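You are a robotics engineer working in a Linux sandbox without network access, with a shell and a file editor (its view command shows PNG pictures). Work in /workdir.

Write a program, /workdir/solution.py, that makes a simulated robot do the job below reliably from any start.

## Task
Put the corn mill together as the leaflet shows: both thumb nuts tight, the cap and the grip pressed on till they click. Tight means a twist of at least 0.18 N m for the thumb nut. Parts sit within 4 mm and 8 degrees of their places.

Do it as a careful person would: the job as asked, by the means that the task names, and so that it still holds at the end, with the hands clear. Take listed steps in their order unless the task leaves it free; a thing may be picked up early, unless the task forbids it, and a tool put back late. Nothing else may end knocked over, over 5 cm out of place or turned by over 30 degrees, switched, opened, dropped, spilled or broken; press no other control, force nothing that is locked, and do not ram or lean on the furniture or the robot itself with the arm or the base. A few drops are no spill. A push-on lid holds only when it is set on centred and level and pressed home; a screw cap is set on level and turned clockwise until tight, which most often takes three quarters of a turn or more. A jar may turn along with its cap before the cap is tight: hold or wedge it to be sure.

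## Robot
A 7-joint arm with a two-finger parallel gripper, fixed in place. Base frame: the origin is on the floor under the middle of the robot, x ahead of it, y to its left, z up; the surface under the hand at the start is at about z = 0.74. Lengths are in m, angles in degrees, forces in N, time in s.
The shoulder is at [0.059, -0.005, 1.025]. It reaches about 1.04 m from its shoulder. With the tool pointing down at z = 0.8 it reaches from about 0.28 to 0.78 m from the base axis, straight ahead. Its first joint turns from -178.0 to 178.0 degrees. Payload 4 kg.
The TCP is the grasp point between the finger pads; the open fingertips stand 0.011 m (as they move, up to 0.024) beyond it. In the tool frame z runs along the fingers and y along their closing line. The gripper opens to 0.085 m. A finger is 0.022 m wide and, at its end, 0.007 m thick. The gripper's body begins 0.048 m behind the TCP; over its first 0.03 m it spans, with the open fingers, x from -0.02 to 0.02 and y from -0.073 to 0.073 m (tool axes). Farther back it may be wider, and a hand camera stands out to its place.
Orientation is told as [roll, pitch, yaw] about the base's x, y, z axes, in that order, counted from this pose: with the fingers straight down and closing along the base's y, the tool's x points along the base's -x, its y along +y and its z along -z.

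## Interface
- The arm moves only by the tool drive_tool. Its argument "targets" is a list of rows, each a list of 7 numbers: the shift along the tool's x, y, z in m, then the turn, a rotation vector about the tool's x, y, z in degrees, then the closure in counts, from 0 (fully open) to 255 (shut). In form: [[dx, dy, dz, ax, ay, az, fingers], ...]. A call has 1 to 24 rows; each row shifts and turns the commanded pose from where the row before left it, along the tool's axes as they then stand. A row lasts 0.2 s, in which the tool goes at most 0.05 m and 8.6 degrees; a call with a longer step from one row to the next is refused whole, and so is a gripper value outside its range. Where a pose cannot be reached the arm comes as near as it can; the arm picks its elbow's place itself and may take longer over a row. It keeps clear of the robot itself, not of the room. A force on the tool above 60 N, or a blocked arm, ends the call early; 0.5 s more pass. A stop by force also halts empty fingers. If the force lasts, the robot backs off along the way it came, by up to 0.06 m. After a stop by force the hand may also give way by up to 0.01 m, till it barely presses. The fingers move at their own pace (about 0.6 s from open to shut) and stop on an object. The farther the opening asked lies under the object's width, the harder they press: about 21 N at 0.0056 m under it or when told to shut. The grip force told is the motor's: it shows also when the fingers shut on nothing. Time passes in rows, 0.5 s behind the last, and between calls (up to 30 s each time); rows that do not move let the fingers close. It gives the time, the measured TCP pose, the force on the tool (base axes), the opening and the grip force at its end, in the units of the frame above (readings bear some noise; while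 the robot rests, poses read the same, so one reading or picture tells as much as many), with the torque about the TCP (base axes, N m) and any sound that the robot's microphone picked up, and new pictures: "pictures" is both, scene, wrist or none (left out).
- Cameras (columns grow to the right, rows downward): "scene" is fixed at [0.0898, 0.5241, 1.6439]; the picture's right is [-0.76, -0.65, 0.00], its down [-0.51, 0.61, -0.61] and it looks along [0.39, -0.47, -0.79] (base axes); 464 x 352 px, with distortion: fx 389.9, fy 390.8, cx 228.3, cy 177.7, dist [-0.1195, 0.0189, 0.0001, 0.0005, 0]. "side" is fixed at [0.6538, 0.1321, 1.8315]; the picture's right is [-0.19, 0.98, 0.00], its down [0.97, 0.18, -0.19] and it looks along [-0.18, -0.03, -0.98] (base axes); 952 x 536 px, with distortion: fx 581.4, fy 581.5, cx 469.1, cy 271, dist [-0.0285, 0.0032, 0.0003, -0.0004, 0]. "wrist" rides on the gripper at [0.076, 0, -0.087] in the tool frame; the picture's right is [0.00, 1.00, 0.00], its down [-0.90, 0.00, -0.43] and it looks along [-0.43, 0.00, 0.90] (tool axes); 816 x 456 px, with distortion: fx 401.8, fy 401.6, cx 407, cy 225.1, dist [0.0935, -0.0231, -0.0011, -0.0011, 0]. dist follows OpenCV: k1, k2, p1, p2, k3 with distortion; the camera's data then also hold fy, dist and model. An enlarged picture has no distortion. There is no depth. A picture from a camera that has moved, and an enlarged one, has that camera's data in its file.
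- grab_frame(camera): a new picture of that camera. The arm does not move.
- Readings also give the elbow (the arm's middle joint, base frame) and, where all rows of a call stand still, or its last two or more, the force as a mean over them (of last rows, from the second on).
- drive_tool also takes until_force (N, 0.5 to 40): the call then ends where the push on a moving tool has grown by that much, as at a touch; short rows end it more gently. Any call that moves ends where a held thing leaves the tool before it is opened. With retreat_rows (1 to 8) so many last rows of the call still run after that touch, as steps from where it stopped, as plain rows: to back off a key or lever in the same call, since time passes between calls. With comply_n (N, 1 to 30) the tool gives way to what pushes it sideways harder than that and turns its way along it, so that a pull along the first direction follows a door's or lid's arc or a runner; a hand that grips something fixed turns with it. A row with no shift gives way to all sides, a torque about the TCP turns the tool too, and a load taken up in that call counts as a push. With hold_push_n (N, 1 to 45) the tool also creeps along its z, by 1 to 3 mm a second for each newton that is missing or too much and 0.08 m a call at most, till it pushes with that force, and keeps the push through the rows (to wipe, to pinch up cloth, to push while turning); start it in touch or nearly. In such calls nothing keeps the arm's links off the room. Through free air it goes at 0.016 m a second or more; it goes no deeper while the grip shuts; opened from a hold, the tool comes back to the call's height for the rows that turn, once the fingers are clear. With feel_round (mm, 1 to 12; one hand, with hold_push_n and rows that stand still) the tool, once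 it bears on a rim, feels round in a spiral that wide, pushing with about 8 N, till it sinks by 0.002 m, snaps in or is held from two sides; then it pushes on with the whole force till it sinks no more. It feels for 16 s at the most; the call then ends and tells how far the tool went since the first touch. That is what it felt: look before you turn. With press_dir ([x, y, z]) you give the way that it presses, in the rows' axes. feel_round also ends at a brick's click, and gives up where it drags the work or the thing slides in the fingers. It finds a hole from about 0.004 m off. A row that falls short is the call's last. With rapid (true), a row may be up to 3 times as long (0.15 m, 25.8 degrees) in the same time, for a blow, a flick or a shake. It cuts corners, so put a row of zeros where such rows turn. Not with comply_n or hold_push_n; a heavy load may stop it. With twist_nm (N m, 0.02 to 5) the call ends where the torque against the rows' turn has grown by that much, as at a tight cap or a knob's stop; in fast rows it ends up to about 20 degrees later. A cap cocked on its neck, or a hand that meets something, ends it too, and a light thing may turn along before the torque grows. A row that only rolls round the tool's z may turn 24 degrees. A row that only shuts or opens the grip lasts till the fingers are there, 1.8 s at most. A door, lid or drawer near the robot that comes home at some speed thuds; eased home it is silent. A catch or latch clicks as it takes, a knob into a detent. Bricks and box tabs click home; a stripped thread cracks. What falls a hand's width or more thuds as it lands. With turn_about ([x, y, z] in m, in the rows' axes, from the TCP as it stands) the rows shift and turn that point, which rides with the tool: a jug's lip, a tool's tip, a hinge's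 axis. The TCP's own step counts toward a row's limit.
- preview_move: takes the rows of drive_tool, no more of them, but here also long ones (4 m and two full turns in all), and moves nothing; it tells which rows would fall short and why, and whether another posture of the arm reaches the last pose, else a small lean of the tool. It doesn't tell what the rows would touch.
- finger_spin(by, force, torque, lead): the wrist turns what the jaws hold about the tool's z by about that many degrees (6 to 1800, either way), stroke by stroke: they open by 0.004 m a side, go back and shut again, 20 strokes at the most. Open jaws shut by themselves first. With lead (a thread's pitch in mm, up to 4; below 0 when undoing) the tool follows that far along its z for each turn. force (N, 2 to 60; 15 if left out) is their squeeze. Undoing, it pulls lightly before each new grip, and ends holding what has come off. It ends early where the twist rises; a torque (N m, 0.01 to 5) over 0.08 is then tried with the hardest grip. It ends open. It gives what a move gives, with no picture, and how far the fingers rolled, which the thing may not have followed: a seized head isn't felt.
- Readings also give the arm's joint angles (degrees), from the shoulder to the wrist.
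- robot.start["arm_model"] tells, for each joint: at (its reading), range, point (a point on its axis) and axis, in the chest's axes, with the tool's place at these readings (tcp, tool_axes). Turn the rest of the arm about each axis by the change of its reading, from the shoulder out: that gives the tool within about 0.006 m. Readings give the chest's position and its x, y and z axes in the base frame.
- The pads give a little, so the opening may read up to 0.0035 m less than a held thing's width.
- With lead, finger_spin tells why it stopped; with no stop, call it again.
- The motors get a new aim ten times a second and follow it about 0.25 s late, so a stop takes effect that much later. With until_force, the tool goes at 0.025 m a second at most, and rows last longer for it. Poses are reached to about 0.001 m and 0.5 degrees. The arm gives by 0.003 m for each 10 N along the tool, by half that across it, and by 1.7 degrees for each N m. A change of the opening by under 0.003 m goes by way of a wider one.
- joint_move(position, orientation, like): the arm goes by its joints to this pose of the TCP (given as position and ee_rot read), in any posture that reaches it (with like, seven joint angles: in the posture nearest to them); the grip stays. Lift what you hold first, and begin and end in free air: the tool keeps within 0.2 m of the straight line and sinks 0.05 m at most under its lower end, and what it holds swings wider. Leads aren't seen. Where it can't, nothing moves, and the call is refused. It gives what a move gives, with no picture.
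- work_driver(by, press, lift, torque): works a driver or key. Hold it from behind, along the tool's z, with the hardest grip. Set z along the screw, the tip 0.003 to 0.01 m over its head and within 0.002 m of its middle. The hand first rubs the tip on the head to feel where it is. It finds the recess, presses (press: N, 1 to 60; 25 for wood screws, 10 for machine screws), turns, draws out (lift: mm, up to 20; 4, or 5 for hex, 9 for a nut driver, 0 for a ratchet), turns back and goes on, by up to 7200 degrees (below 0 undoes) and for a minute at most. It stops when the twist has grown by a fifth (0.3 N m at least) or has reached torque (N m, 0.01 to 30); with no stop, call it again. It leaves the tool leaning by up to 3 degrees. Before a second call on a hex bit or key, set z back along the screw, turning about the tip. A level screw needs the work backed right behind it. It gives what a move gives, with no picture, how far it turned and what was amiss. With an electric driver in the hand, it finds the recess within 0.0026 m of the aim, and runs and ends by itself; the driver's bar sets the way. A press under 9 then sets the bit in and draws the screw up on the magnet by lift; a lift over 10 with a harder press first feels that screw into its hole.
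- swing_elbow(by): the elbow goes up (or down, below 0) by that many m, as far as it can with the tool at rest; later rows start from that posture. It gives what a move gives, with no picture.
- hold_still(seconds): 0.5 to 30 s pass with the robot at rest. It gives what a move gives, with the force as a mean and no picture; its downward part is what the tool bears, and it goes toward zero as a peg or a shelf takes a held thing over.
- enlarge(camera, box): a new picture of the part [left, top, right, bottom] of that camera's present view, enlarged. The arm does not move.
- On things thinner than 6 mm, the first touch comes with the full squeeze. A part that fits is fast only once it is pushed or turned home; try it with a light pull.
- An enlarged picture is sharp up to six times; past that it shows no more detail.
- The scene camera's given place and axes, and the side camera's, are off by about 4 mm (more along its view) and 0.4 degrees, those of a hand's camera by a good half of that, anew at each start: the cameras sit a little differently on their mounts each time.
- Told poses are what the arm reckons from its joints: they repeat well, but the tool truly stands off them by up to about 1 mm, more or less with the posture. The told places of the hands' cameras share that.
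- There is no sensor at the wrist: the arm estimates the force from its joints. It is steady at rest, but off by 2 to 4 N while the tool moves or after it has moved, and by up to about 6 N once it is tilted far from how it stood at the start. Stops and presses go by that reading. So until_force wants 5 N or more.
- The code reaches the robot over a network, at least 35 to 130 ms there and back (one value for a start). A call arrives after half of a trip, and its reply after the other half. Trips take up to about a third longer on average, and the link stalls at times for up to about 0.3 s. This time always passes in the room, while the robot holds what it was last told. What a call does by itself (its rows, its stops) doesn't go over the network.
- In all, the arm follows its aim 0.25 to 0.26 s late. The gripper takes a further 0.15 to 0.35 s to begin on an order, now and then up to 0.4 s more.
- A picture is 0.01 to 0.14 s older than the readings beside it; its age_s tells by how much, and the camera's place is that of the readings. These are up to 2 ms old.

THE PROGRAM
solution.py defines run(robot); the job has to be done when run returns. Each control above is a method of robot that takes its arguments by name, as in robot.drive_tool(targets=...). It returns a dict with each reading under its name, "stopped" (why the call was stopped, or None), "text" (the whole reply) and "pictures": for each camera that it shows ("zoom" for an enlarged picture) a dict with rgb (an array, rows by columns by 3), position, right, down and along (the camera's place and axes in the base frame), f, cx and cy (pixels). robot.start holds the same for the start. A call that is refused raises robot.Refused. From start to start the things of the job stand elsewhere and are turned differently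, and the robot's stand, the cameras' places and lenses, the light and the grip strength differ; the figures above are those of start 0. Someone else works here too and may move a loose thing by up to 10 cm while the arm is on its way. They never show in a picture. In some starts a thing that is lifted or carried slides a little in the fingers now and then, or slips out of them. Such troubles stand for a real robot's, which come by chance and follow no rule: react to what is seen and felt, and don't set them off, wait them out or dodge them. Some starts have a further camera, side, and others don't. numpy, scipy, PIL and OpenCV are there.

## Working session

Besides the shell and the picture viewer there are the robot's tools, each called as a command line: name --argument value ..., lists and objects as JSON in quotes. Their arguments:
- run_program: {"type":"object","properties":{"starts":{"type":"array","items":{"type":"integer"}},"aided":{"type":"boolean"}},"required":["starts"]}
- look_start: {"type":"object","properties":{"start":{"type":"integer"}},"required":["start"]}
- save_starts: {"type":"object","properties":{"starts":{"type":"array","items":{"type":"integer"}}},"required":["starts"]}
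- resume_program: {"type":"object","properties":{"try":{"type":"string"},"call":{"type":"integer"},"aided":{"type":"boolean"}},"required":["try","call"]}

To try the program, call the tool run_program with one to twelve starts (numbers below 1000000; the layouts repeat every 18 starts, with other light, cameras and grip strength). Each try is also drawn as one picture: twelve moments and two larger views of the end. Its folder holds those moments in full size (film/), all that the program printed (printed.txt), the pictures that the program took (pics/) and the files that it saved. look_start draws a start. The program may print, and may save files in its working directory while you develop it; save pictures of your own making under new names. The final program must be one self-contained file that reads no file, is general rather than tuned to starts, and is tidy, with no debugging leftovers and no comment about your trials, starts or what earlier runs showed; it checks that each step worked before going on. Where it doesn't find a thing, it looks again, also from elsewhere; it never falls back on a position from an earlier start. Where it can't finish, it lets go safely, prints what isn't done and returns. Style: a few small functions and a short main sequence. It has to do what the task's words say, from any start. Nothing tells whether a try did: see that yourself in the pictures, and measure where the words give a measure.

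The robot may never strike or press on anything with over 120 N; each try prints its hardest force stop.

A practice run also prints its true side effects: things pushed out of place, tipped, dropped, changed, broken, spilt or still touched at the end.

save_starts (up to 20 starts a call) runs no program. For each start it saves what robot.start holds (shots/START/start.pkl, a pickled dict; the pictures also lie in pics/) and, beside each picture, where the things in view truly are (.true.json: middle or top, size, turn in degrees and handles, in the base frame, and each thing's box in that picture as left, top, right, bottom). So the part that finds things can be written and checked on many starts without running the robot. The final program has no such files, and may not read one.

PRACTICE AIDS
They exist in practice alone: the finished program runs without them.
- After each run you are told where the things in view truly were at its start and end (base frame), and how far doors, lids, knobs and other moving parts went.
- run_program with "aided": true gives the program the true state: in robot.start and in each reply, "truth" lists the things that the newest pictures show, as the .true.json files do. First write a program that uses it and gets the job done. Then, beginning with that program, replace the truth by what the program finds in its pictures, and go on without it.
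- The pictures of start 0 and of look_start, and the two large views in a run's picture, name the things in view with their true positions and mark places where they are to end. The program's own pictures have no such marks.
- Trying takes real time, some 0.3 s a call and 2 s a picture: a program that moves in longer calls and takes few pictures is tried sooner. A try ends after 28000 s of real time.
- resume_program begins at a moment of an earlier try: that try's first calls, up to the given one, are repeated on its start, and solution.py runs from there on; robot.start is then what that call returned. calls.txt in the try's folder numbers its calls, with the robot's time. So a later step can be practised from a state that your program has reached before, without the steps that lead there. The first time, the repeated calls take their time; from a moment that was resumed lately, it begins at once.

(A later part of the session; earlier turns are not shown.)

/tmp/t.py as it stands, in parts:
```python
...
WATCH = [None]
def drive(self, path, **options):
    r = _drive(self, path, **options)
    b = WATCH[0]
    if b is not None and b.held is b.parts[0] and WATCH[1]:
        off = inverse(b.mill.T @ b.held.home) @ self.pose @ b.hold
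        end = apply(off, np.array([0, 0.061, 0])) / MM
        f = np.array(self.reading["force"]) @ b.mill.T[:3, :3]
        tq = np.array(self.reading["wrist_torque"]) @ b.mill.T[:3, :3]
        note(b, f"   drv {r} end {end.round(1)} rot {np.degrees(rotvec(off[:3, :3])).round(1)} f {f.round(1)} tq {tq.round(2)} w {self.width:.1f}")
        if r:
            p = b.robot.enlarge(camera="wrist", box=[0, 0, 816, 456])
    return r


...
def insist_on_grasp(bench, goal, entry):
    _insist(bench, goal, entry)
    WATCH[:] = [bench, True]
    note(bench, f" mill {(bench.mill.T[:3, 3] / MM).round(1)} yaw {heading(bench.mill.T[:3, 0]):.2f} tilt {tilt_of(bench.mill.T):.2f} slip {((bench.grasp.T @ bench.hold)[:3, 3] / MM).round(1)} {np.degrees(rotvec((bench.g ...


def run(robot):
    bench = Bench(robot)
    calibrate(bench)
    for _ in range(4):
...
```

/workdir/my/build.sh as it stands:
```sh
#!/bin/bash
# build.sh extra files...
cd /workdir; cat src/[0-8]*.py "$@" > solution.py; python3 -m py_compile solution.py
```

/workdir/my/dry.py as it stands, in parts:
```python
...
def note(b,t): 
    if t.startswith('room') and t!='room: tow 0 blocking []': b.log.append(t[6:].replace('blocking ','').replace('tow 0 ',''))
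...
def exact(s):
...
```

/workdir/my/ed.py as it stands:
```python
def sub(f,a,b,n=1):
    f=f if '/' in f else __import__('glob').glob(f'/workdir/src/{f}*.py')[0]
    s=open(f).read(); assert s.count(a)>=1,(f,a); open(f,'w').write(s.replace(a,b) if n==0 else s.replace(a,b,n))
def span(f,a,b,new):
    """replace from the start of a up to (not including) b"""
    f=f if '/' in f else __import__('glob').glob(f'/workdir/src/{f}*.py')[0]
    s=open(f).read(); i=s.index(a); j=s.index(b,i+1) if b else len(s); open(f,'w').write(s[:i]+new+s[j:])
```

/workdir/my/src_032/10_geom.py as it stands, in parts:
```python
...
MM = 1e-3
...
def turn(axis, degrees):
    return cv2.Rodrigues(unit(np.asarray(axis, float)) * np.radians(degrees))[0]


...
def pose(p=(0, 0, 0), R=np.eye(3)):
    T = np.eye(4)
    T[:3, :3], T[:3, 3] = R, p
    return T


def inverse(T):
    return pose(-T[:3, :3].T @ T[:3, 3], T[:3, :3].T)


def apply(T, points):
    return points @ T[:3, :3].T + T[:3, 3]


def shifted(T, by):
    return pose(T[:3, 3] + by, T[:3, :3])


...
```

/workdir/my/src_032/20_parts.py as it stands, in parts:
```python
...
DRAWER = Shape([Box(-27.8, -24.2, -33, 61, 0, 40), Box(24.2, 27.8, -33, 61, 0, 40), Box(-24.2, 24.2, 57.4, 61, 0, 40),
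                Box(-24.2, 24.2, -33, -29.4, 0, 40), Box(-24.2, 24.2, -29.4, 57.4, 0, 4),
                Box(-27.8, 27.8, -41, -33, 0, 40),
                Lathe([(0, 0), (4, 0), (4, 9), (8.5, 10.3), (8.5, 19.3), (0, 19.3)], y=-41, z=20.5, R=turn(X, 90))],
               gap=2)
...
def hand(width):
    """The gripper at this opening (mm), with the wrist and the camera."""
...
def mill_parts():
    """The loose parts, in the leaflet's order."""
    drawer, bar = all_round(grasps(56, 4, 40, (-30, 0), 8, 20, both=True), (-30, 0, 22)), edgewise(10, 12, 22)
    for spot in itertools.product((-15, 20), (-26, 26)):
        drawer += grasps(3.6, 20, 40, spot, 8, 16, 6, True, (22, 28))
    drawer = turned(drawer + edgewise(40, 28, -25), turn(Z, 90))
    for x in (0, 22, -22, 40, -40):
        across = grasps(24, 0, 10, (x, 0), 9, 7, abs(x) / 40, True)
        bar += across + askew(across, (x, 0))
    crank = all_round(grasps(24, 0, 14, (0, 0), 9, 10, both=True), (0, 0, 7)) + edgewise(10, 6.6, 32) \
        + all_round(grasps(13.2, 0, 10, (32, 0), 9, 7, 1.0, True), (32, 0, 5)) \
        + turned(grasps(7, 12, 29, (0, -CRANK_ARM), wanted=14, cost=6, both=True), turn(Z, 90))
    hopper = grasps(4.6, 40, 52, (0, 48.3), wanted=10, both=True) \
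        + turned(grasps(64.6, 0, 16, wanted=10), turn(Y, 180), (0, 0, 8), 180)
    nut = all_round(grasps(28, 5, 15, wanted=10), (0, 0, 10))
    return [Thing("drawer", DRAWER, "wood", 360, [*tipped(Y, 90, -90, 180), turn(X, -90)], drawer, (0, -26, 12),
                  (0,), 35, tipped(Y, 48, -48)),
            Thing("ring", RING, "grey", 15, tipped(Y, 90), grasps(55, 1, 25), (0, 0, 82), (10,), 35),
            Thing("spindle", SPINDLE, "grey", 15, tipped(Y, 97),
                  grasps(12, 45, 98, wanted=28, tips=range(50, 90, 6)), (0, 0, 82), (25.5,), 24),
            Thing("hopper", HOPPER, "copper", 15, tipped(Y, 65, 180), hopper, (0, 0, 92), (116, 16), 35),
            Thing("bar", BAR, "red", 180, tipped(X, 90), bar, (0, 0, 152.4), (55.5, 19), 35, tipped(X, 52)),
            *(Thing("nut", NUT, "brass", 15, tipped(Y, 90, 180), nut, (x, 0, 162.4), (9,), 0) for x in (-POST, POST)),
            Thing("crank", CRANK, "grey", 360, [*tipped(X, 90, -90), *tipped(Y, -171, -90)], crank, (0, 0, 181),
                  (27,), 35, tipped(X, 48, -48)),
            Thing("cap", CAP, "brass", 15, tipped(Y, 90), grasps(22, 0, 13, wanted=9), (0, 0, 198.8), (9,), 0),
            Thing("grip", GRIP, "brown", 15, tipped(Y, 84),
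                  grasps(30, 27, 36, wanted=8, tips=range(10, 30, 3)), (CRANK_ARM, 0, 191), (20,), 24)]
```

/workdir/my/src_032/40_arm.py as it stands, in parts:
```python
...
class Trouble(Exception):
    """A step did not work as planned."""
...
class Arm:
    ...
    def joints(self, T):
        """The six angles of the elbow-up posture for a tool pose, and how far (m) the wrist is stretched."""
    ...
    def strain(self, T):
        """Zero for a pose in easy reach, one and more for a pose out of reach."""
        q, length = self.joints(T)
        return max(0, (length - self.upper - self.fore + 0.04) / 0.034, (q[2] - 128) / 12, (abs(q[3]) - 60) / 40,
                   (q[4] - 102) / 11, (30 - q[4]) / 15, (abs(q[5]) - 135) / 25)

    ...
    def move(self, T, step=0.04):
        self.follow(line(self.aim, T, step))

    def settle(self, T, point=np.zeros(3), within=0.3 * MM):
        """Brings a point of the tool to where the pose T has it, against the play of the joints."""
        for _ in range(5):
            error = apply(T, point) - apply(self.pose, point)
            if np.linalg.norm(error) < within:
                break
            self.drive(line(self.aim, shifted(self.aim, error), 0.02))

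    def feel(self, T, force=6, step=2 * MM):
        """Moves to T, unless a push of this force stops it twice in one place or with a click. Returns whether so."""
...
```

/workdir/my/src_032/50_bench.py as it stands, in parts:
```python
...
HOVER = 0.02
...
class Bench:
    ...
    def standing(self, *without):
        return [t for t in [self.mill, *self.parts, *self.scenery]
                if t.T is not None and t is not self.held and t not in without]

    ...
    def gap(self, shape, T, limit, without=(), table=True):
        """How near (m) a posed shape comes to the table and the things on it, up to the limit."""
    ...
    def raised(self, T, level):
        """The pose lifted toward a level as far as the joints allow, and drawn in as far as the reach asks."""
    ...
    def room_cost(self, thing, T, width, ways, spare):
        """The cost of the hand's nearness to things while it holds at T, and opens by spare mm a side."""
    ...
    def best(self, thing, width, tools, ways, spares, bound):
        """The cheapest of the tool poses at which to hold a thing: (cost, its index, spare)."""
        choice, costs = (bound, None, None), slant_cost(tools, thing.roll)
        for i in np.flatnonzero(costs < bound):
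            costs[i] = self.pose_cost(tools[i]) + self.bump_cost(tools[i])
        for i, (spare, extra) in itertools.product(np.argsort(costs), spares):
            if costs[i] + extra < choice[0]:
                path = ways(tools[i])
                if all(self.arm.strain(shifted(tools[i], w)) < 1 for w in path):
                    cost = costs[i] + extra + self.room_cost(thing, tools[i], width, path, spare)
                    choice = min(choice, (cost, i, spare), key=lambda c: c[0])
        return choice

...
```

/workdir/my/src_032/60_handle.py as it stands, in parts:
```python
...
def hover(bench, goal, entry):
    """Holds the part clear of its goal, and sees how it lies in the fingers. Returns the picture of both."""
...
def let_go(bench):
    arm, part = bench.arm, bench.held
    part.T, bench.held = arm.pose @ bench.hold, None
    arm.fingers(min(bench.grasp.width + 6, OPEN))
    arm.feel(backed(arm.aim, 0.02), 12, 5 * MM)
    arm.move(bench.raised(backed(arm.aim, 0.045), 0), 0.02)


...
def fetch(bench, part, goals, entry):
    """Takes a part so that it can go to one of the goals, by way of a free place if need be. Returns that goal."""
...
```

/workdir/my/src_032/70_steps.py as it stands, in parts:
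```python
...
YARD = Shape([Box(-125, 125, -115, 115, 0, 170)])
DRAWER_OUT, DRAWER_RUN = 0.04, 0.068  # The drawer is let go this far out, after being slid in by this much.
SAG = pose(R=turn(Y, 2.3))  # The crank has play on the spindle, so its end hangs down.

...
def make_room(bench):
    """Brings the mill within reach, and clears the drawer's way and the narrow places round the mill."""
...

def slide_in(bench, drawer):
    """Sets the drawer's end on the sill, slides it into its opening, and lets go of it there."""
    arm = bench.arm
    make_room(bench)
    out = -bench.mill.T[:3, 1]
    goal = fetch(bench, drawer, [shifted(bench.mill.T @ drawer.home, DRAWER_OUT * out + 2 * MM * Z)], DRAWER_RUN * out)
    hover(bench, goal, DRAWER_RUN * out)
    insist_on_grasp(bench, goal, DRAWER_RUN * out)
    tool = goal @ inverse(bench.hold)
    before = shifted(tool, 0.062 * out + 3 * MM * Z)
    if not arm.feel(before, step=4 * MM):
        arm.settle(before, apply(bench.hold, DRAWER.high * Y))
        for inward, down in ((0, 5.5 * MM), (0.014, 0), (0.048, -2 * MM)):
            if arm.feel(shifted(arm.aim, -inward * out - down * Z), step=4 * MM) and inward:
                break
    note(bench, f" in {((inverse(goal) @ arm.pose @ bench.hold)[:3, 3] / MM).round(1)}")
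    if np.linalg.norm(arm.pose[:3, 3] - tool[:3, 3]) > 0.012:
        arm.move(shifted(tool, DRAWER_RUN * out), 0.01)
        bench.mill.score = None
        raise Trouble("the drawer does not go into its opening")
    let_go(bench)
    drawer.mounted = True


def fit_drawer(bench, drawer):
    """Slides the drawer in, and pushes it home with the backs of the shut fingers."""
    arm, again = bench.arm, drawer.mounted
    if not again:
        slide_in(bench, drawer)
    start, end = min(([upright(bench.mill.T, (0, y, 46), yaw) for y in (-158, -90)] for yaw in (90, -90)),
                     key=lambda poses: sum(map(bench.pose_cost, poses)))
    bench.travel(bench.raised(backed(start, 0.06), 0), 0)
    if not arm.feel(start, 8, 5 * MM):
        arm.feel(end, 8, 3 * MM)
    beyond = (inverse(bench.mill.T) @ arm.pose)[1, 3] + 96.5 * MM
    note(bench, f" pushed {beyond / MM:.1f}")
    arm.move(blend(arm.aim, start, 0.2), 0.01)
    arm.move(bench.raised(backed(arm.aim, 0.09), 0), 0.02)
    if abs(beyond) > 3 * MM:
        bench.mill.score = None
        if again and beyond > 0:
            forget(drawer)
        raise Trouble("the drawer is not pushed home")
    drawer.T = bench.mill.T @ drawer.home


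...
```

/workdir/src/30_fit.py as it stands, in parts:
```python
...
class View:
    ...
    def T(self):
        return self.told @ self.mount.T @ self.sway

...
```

View /workdir/my/m.png

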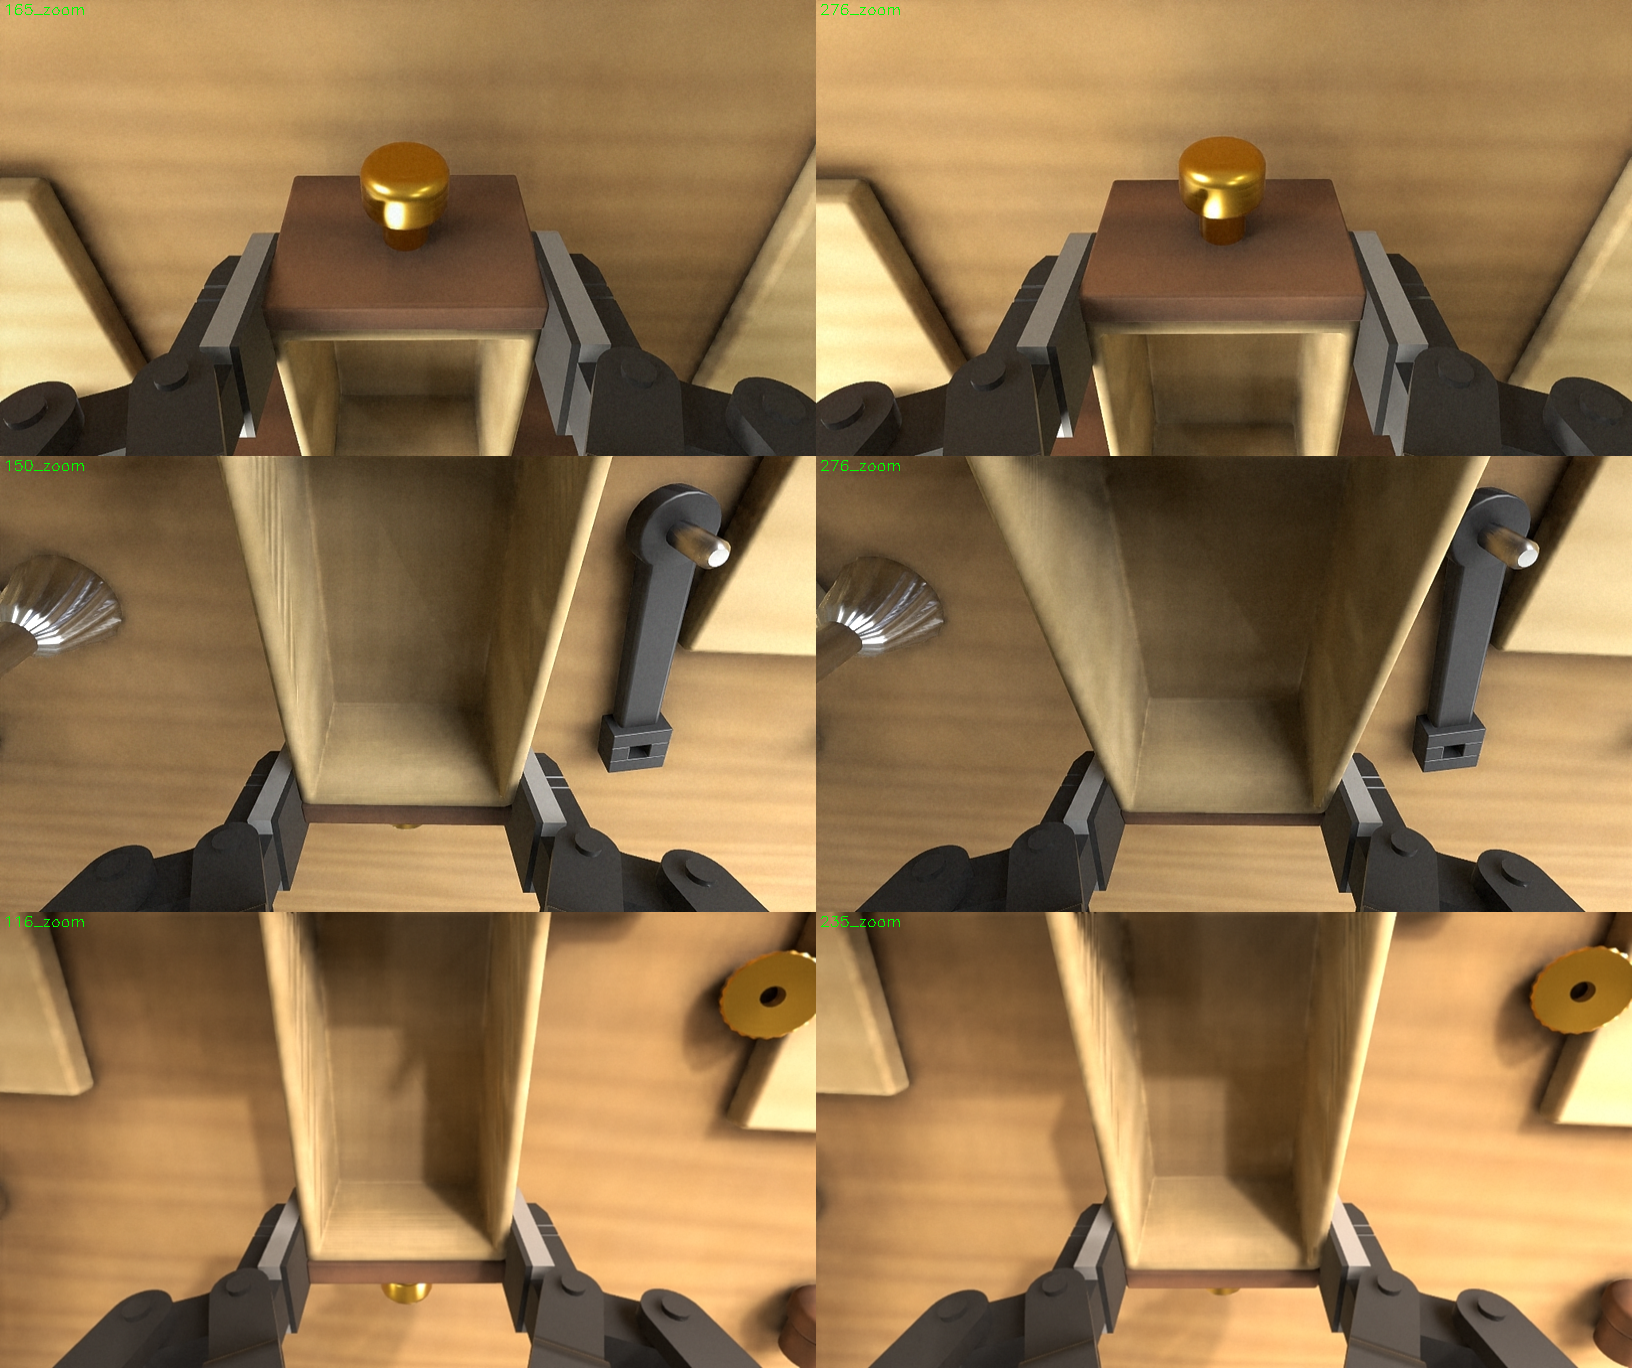

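```bash
cd /workdir; python3 - <<'EOF'
import sys; sys.path.insert(0,'my')
from ed import *
sub('20','drawer, (0, -26, 12),','drawer, (0, -26, 14),')
sub('70','''DRAWER_OUT, DRAWER_RUN = 0.04, 0.068  # The drawer is let go this far out, after being slid in by this much.
''','''# The drawer is let go 40 mm out, after a run of 68 mm. It is held with its end dipping: as it can turn between the
# fingers, that end then rests on the sill and clears the top of the opening.
DIPPED, DRAWER_RUN = pose(np.array([0, -70, 21.3]) * MM, turn(X, -4.5)) @ pose(np.array([0, 30, -20]) * MM), 0.068
''')
span('70','def slide_in(','def fit_drawer(','''def enter(bench, tool, out):
    """Sets the held drawer's end on the sill, and slides it on to this tool pose. Returns whether it got there."""
    arm, before = bench.arm, shifted(tool, 0.062 * out + 0.011 * Z)
    if arm.feel(before, step=4 * MM):
        return False
    arm.settle(before, apply(bench.hold, DRAWER.high * Y), 0.5 * MM)
    before = shifted(arm.aim, -0.011 * Z)
    for inward in (0, 0.062):
        arm.feel(shifted(before, -inward * out), 8, 4 * MM)
    note(bench, f" in {((arm.pose - tool)[:3, 3] @ bench.mill.T[:3, :3] / MM).round(1)}")
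    if np.linalg.norm(arm.pose[:3, 3] - tool[:3, 3]) < 0.012:
        return True
    arm.move(before, 0.01)
    return False


def slide_in(bench, drawer):
    """Slides the drawer into its opening, trying a little to each side if need be, and lets go of it there."""
    make_room(bench)
    side, out = bench.mill.T[:3, 0], -bench.mill.T[:3, 1]
    goal = fetch(bench, drawer, [bench.mill.T @ drawer.home @ DIPPED], DRAWER_RUN * out)
    hover(bench, goal, DRAWER_RUN * out)
    insist_on_grasp(bench, goal, DRAWER_RUN * out)
    tool = goal @ inverse(bench.hold)
    if not any(enter(bench, shifted(tool, dodge * MM * side), out) for dodge in (0, 1.7, -1.7, 3.4, -3.4)):
        bench.arm.move(shifted(tool, DRAWER_RUN * out + 0.011 * Z), 0.01)
        bench.mill.score = None
        raise Trouble("the drawer does not go into its opening")
    let_go(bench)
    drawer.mounted = True


''')
EOF
grep -n "DRAWER_OUT" src/*.py my/*.py | head; cat my/dryall.sh; cat my/dry.py | head -70
```

```text
my/dry.py:55:            if p.name=='drawer': goals,e=[shifted(b.mill.T@p.home,DRAWER_OUT*out+2*MM*Z)],DRAWER_RUN*out
my/final_032.py:1802:DRAWER_OUT, DRAWER_RUN = 0.04, 0.068  # The drawer is let go this far out, after being slid in by this much.
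my/final_032.py:1981:    goal = fetch(bench, drawer, [shifted(bench.mill.T @ drawer.home, DRAWER_OUT * out + 2 * MM * Z)], DRAWER_RUN * out)
my/flip.py:23:        if p.name=='drawer': make_room(b); goals,e=[shifted(b.mill.T@p.home,DRAWER_OUT*out+2*MM*Z)],DRAWER_RUN*out
my/flip2.py:25:        if p.name=='drawer': make_room(b); goals,e=[shifted(b.mill.T@p.home,DRAWER_OUT*out+2*MM*Z)],DRAWER_RUN*out
my/sol_015.py:1503:DRAWER_OUT, DRAWER_RUN = 0.04, 0.068
my/sol_015.py:1638:    goal = fetch(bench, drawer, [shifted(bench.mill.T @ drawer.home, DRAWER_OUT * out + 2 * MM * Z)], DRAWER_RUN * out)
my/sol_019.py:1517:DRAWER_OUT, DRAWER_RUN = 0.04, 0.068
my/sol_019.py:1676:    goal = fetch(bench, drawer, [shifted(bench.mill.T @ drawer.home, DRAWER_OUT * out + 2 * MM * Z)], DRAWER_RUN * out)
#!/bin/bash
cd /workdir; export OMP_NUM_THREADS=1
A=(${@:-18 19 20 21 22 23 24 25 26 27 28 29 30 31 32 33 34 35}); printf '%s\n' "${A[@]}" | xargs -P2 -n1 python3 my/dry.py | sort -n
# kinematic dry run of the planning with the close-look poses of the dataset
import sys; args=sys.argv[1:]; __name__='x'
exec(open('/workdir/my/d3.py').read())
def note(b,t): 
    if t.startswith('room') and t!='room: tow 0 blocking []': b.log.append(t[6:].replace('blocking ','').replace('tow 0 ',''))
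class FA(Arm):
    pose=property(lambda s:s.aim); width=property(lambda s:s.w)
    def lift_elbow(s): pass
    def twisted(s): return False
    def drive(s,path,**o):
        s.aim=path[-1]; return False
    def follow(s,path,**o):
        for T in path:
            if s.strain(T)>1.35: s.b.log.append('STRAIN %.2f'%s.strain(T)); break
        s.aim=path[-1]
def pick_up(b,p,plan):
    c,g,p.T,spare,goal=plan; b.arm.opening=b.arm.w=min(g.width+2*spare,OPEN)
    b.travel(b.raised(backed(p.T@g.take,.06),0)); b.arm.aim=shifted(p.T@g.take,.02*Z); b.arm.w=g.width
    b.held,b.hold,b.grasp=p,inverse(g.T),g
    b.log.append(f'{p.name}({c:.1f}'+(f',L{g.lean}' if g.lean else '')+(',skew' if g.take is not g.T else '')+(f',w{g.width}' if p.name in('drawer','crank') else '')+(f',t{between((p.T@g.T)[:3,2],-Z):.0f}>{between((goal@g.T)[:3,2],-Z):.0f}' if g.lean or tilt_of(p.T)>2 else '')+')'); return goal
def place(b,goal,entry):
    p=b.held; b.travel(shifted(goal,entry+HOVER*Z)@inverse(b.hold)); p.T=goal; b.arm.aim=b.raised(backed(goal@b.grasp.T,.065),0); b.held=None
def put_down(b,goal): b.log[-1]+='*'; place(b,goal,0*Z)
def tow(b,shift):
    tools = [T for yaw in range(0, 360, 10) for T in [upright(b.mill.T, (0, 0, 83.5 + fingertip(72)), yaw)]
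             if all(b.gap(hand(85), backed(T, up), 4 * MM) >= 4 * MM for up in (0, 0.03))]
    T = min(tools, key=lambda T: b.pose_cost(T) + b.pose_cost(shifted(T, shift)) + 4 * abs(T[:3, 0] @ unit(shift)))
    b.log.append(f'[{len(tools)} tools, off {90-between(T[:3,0],shift):.0f} cost {b.pose_cost(T):.1f}]')
    b.shift_mill(shifted(b.mill.T,shift)); b.log.append(f'TOW{(shift[:2]*100).round()}')
def exact(s):
    b,views=coarse(s); f=f'/workdir/my/exact_{s}.pkl'
    if not os.path.exists(f):
        t=[t for t in b.truth if t['name']=='mill body'][0]
        b.mill.T=min(b.mill.alike(b.mill.T),key=lambda T:abs(wrap(heading(T[:3,0])-t['yaw'])))
        sv=Survey(views['survey']); sv.cover([(LEAFLET,b.leaflet.T)]); sh,T=sv.napkin()
        nuts=[t for t in b.truth if t['name']=='thumb nut']
        for p in b.parts:
            if p.name=='nut': p.T=p.resting(np.eye(3),np.array(nuts.pop()['centre']),TABLE)
        for p in b.parts:
            vs=[v for v in views.get(p.name,[]) if v.shows(p.middle[None])[0] and np.linalg.norm(v.project(p.middle)[0]-v.centre)<200]
            p.T=best_fit(b,p,guesses(b,p,p.T,p.middle),vs)[0]
        pickle.dump(([t.T for t in [b.mill,*b.parts]],[(x.low,x.high) for x in sh.solids],T),open(f,'wb'))
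    Ts,boxes,_=pickle.load(open(f,'rb')); nf=f'/workdir/my/nap_{s}.pkl'
    if not os.path.exists(nf):
        sv=Survey(views['survey']); sv.cover([(LEAFLET,b.leaflet.T)]); sh,T=sv.napkin(); pickle.dump((sh.solids[0].outline/MM,T),open(nf,'wb'))
    o,b.napkin.T=pickle.load(open(nf,'rb')); b.napkin.shape=Shape([Lathe(o)])
    for t,T in zip([b.mill,*b.parts],Ts): t.T=T; t.score=1; b.footing.append(T[:3,3])
    a=b.arm; T=a.pose; a.__class__=FA; a.aim=pose([.5,0,1.1],turn(Z,90)@DOWN); a.w=85; a.b=b; b.log=[]
    return b
for s in map(int,args):
    b=exact(s); t0=time.process_time()
    try:
        make_room(b); out=-b.mill.T[:3,1]
        for p in b.parts:
            if p.name=='drawer': goals,e=[shifted(b.mill.T@p.home,DRAWER_OUT*out+2*MM*Z)],DRAWER_RUN*out
            elif p.name=='grip':
                H=b.mill.T@b.parts[7].home@pose(R=turn(Y,3.4))@inverse(b.parts[7].home)@p.home; goals,e=p.alike(H),p.entry[0]*H[:3,2]
            else: goals,e=p.alike(b.mill.T@p.home),p.entry[0]*Z
            g=fetch(b,p,goals,e); place(b,g,e); p.mounted=True
            if p.name=='drawer': p.T=b.mill.T@p.home
    except Trouble as e: b.log.append('TROUBLE '+str(e))
    print(s%18,' '.join(b.log),f'{time.process_time()-t0:.0f}s',flush=True)
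```

```bash
cd /workdir; sed -i 's/\[shifted(b.mill.T@p.home,DRAWER_OUT\*out+2\*MM\*Z)\]/[b.mill.T@p.home@DIPPED]/' my/dry.py my/flip.py my/flip2.py; my/dryall.sh 2>&1 | sed -E 's/ ring\(.*(TROUBLE.*)?$/ \1/' | cut -c1-220
```

```text
0 drawer(0.2,w56) 
1 tow 4 ['grip'] grip(0.1)* tow 4 [] [16 tools, off 4 cost 0.0] TOW[-4. -1.] drawer(0.2,w56) 
2 tow 10 ['crank', 'ring', 'crank'] crank(0.1,w24)* tow 10 ['ring'] 
3 ['nut'] nut(0.1)* drawer(3.0,w56)* drawer(0.2,w56) 
4 ['nut'] nut(0.1)* drawer(1.5,L-12,w56,t4>7) 
5 ['ring'] 
6 tow 4 ['grip'] grip(0.1)* tow 4 [] [16 tools, off 18 cost 0.0] TOW[-4. -0.] drawer(0.2,w56) 
7 ['spindle', 'crank'] spindle(0.3)* ['crank'] crank(0.4,w24,t11>0)* drawer(1.2,L-12,w56,t4>8) 
8 
9 ['ring'] 
10 drawer(0.3,w56,t9>4) 
11 ['spindle', 'crank'] spindle(0.3)* ['crank'] crank(0.3,L12,w24,t12>12)* drawer(0.2,w56) 
12 drawer(0.2,w56) 
13 tow 9 ['crank'] crank(0.2,w24)* tow 9 [] [16 tools, off 29 cost 0.0] TOW[-9. -2.] drawer(0.4,L-12,w56,t12>7) TROUBLE no free way for the hand 14s
14 ['nut'] nut(0.1)* drawer(3.0,L12,w56,t12>17) 
15 tow 7 ['spindle', 'spindle', 'nut'] spindle(0.3)* tow 7 ['nut'] nut(0.4)* tow 7 [] [16 tools, off 13 cost 0.0] TOW[-5.  5.] drawer(0.2,w56) 
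16 ['nut'] nut(0.1)* crank(6.4,L12,w7,t12>12)* drawer(0.2,w56) 
17 ['nut', 'grip'] nut(0.2)* ['grip'] grip(0.1)* drawer(0.2,w56) 
```

```bash
cd /workdir; my/dryall.sh 31 20 23 26 27 2>&1 | cut -c1-420
```

```text
2 tow 10 ['crank', 'ring', 'crank'] crank(0.1,w24)* tow 10 ['ring'] ring(0.2)* tow 10 [] [16 tools, off 20 cost 0.0] TOW[-10.  -0.] drawer(0.2,w56) ring(0.9) spindle(0.3) hopper(0.8,L-24,t10>24) bar(1.8,L-24,t35>24) nut(0.4) nut(0.4) crank(0.3,w24) cap(0.5) grip(0.3,L12,t12>9) 15s
5 ['ring'] ring(0.1)* drawer(0.2,w56) ring(0.9) spindle(0.3) hopper(0.8,L24,t12>24) bar(0.6,L12,t7>12) nut(0.4) nut(0.4) crank(0.4,w24) cap(0.5) grip(0.1) 12s
8 ring(0.4,L-12,t12>12)* cap(7.3,L-45,t45>45)* drawer(0.3,w56) ring(0.9) spindle(4.5,L-90,t7>7)* spindle(7.3,L-45,t52>45)* spindle(0.3) hopper(1.1,L-24,t24>24) bar(2.9,L-24,t16>24) nut(0.4) nut(2.6,L24,t24>24)* nut(0.4) crank(0.5,w24) cap(0.1) grip(0.1) 46s
9 ['ring'] ring(0.2)* drawer(0.2,w56) ring(0.9) spindle(5.1,L-90,t16>7)* spindle(7.7,L-45,t52>45)* spindle(0.3) hopper(1.1,L-24,t24>24) bar(0.7) nut(0.4) nut(0.4) crank(0.7,L12,w24,t12>12) cap(0.1) grip(0.1) 20s
13 tow 9 ['crank'] crank(0.2,w24)* tow 9 [] [16 tools, off 29 cost 0.0] TOW[-9. -2.] drawer(0.4,L-12,w56,t12>7) TROUBLE no free way for the hand 14s
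```

```bash
cd /workdir; cat > /tmp/dbg.py <<'EOF'
import sys; sys.argv=['x']
exec(open('/workdir/my/dry.py').read())
b=exact(31); make_room(b); p=b.parts[0]; out=-b.mill.T[:3,1]
g=fetch(b,p,[b.mill.T@p.home@DIPPED],DRAWER_RUN*out); print(b.log, b.mill.T[:3,3], out)
T=shifted(g,DRAWER_RUN*out+HOVER*Z)@inverse(b.hold)
print(T[:3,3],T[:3,2],b.arm.strain(T),b.arm.joints(T))
for lv in (0.85,0.9,0.95,1.0,1.05,1.1):
    R=b.raised(T,lv); print(lv,R[:3,3].round(3),round(b.arm.strain(R),2),[ (t.name,round(b.gap(hand(56),R,.03,[x for x in b.standing() if x is not t])*1e3),round(b.gap(DRAWER,R@b.hold,.03,[x for x in b.standing() if x is not t])*1e3)) for t in (b.mill,b.leaflet)])
EOF
python3 /tmp/dbg.py
```

```text
["tow 9 ['crank']", 'crank(0.2,w24)*', 'tow 9 []', '[16 tools, off 29 cost 0.0]', 'TOW[-9. -2.]', 'drawer(0.4,L-12,w56,t12>7)'] [0.56031703 0.09397271 0.7398632 ] [9.85891301e-01 1.67386175e-01 4.59712855e-04]
[0.72448314 0.12185095 0.81454444] [-0.12821775 -0.02187531 -0.99150476] 0.8004480121681405 (array([1.03513948e+01, 7.30808336e+01, 2.16336259e+01, 8.71615420e-02,
       9.27586960e+01, 7.14420982e-01]), np.float64(0.7223077300742626))
0.85 [0.72  0.121 0.85 ] 0.82 [('mill', 30, 3), ('leaflet', 30, 30)]
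0.9 [0.705 0.118 0.9  ] 0.71 [('mill', 30, 29), ('leaflet', 30, 30)]
0.95 [0.69  0.116 0.95 ] 0.71 [('mill', 30, 30), ('leaflet', 30, 30)]
1.0 [0.67  0.112 1.   ] 0.69 [('mill', 30, 30), ('leaflet', 30, 30)]
1.05 [0.651 0.108 1.05 ] 0.93 [('mill', 30, 30), ('leaflet', 30, 30)]
1.1 [0.641 0.107 1.064] 0.96 [('mill', 30, 30), ('leaflet', 30, 30)]
```

```bash
cd /workdir; my/dryall.sh > /tmp/dryA.txt 2>&1; python3 - <<'EOF'
import sys; sys.path.insert(0,'my')
from ed import *
sub('50','''                if all(self.arm.strain(shifted(tools[i], w)) < 1 for w in path):
                    cost = costs[i] + extra + self.room_cost(thing, tools[i], width, path, spare)
''','''                if (strain := max(self.arm.strain(shifted(tools[i], w)) for w in path)) < 1:
                    cost = costs[i] + extra + 3 * max(strain - 0.55, 0)
                    cost += self.room_cost(thing, tools[i], width, path, spare)
''')
EOF
```

```text
(no output)
```

```bash
cd /workdir; my/dryall.sh > /tmp/dryB.txt 2>&1; python3 - <<'EOF'
import re,difflib
for a,b in zip(open('/tmp/dryA.txt'),open('/tmp/dryB.txt')):
    A,B=a.split()[:-1],b.split()[:-1]
    d=[f"{' '.join(A[i:j])} -> {' '.join(B[k:l])}" for t,i,j,k,l in difflib.SequenceMatcher(None,A,B).get_opcodes() if t!='equal']
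    print(A[0],'|'.join(d))
EOF
```

```text
0 spindle(0.4) -> spindle(0.5)
1 
2 bar(1.8,L-24,t35>24) -> bar(2.0,L-12,t27>12)
3 drawer(3.0,w56)* -> drawer(3.2,w56)*|cap(8.6,L60,t30>60)* -> cap(8.8,L60,t30>60)*|grip(0.3) -> grip(0.3,L-12,t12>9)
4 drawer(1.5,L-12,w56,t4>7) -> drawer(2.4,L-12,w56,t4>7)
5 
6 
7 drawer(1.2,L-12,w56,t4>8) -> drawer(2.0,L-12,w56,t4>8)
8 bar(2.9,L-24,t16>24) -> bar(3.1,L-35,t27>35)
9 spindle(7.7,L-45,t52>45)* -> spindle(8.1,L-45,t52>45)*
10 nut(5.0,L-45,t15>45)* -> nut(5.3,L-45,t15>45)*
11 
12 
13 drawer(0.4,L-12,w56,t12>7) TROUBLE no free way for the hand -> drawer(0.7,w56) ring(0.9) spindle(0.3) hopper(0.9,L-24,t7>24) bar(0.8) nut(0.5) nut(4.0,L-35,t17>35)* nut(0.4) crank(0.1,w24) cap(0.8,L12,t12>12)* cap(0.3) grip(0.1)
14 drawer(3.0,L12,w56,t12>17) -> drawer(4.2,L12,w56,t12>17)
15 bar(9.1,L45,skew,t39>45)* -> bar(9.7,L45,skew,t39>45)*|cap(7.5,L60,t30>60)* -> cap(8.4,L60,t30>60)*|grip(0.1) -> grip(0.2)
16 
17 
```

```bash
cd /workdir; python3 - <<'EOF'
s=open('/tmp/t.py').read()
s=s[:s.index('\n\ndef slide_in(')]
s=s.replace('''    WATCH[:] = [bench, True]
''','''    WATCH[:] = [bench, True]
    luck = np.random.default_rng()
    pitch, aside = luck.choice([-3, 0, 3]), luck.choice([-2, 0, 2])
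    P = pose(np.array([0, -30, 28]) * MM)
    bench.hold = bench.hold @ P @ pose(aside * MM * X, turn(X, pitch)) @ inverse(P)
    note(bench, f" inject pitch {pitch} aside {aside}")
''').replace('''        if r:
            p = b.robot.enlarge(camera="wrist", box=[0, 0, 816, 456])
''','')
open('/tmp/t.py','w').write(s)
EOF
my/build.sh my/devtail.py /tmp/t.py
```

```text
(no output)
```

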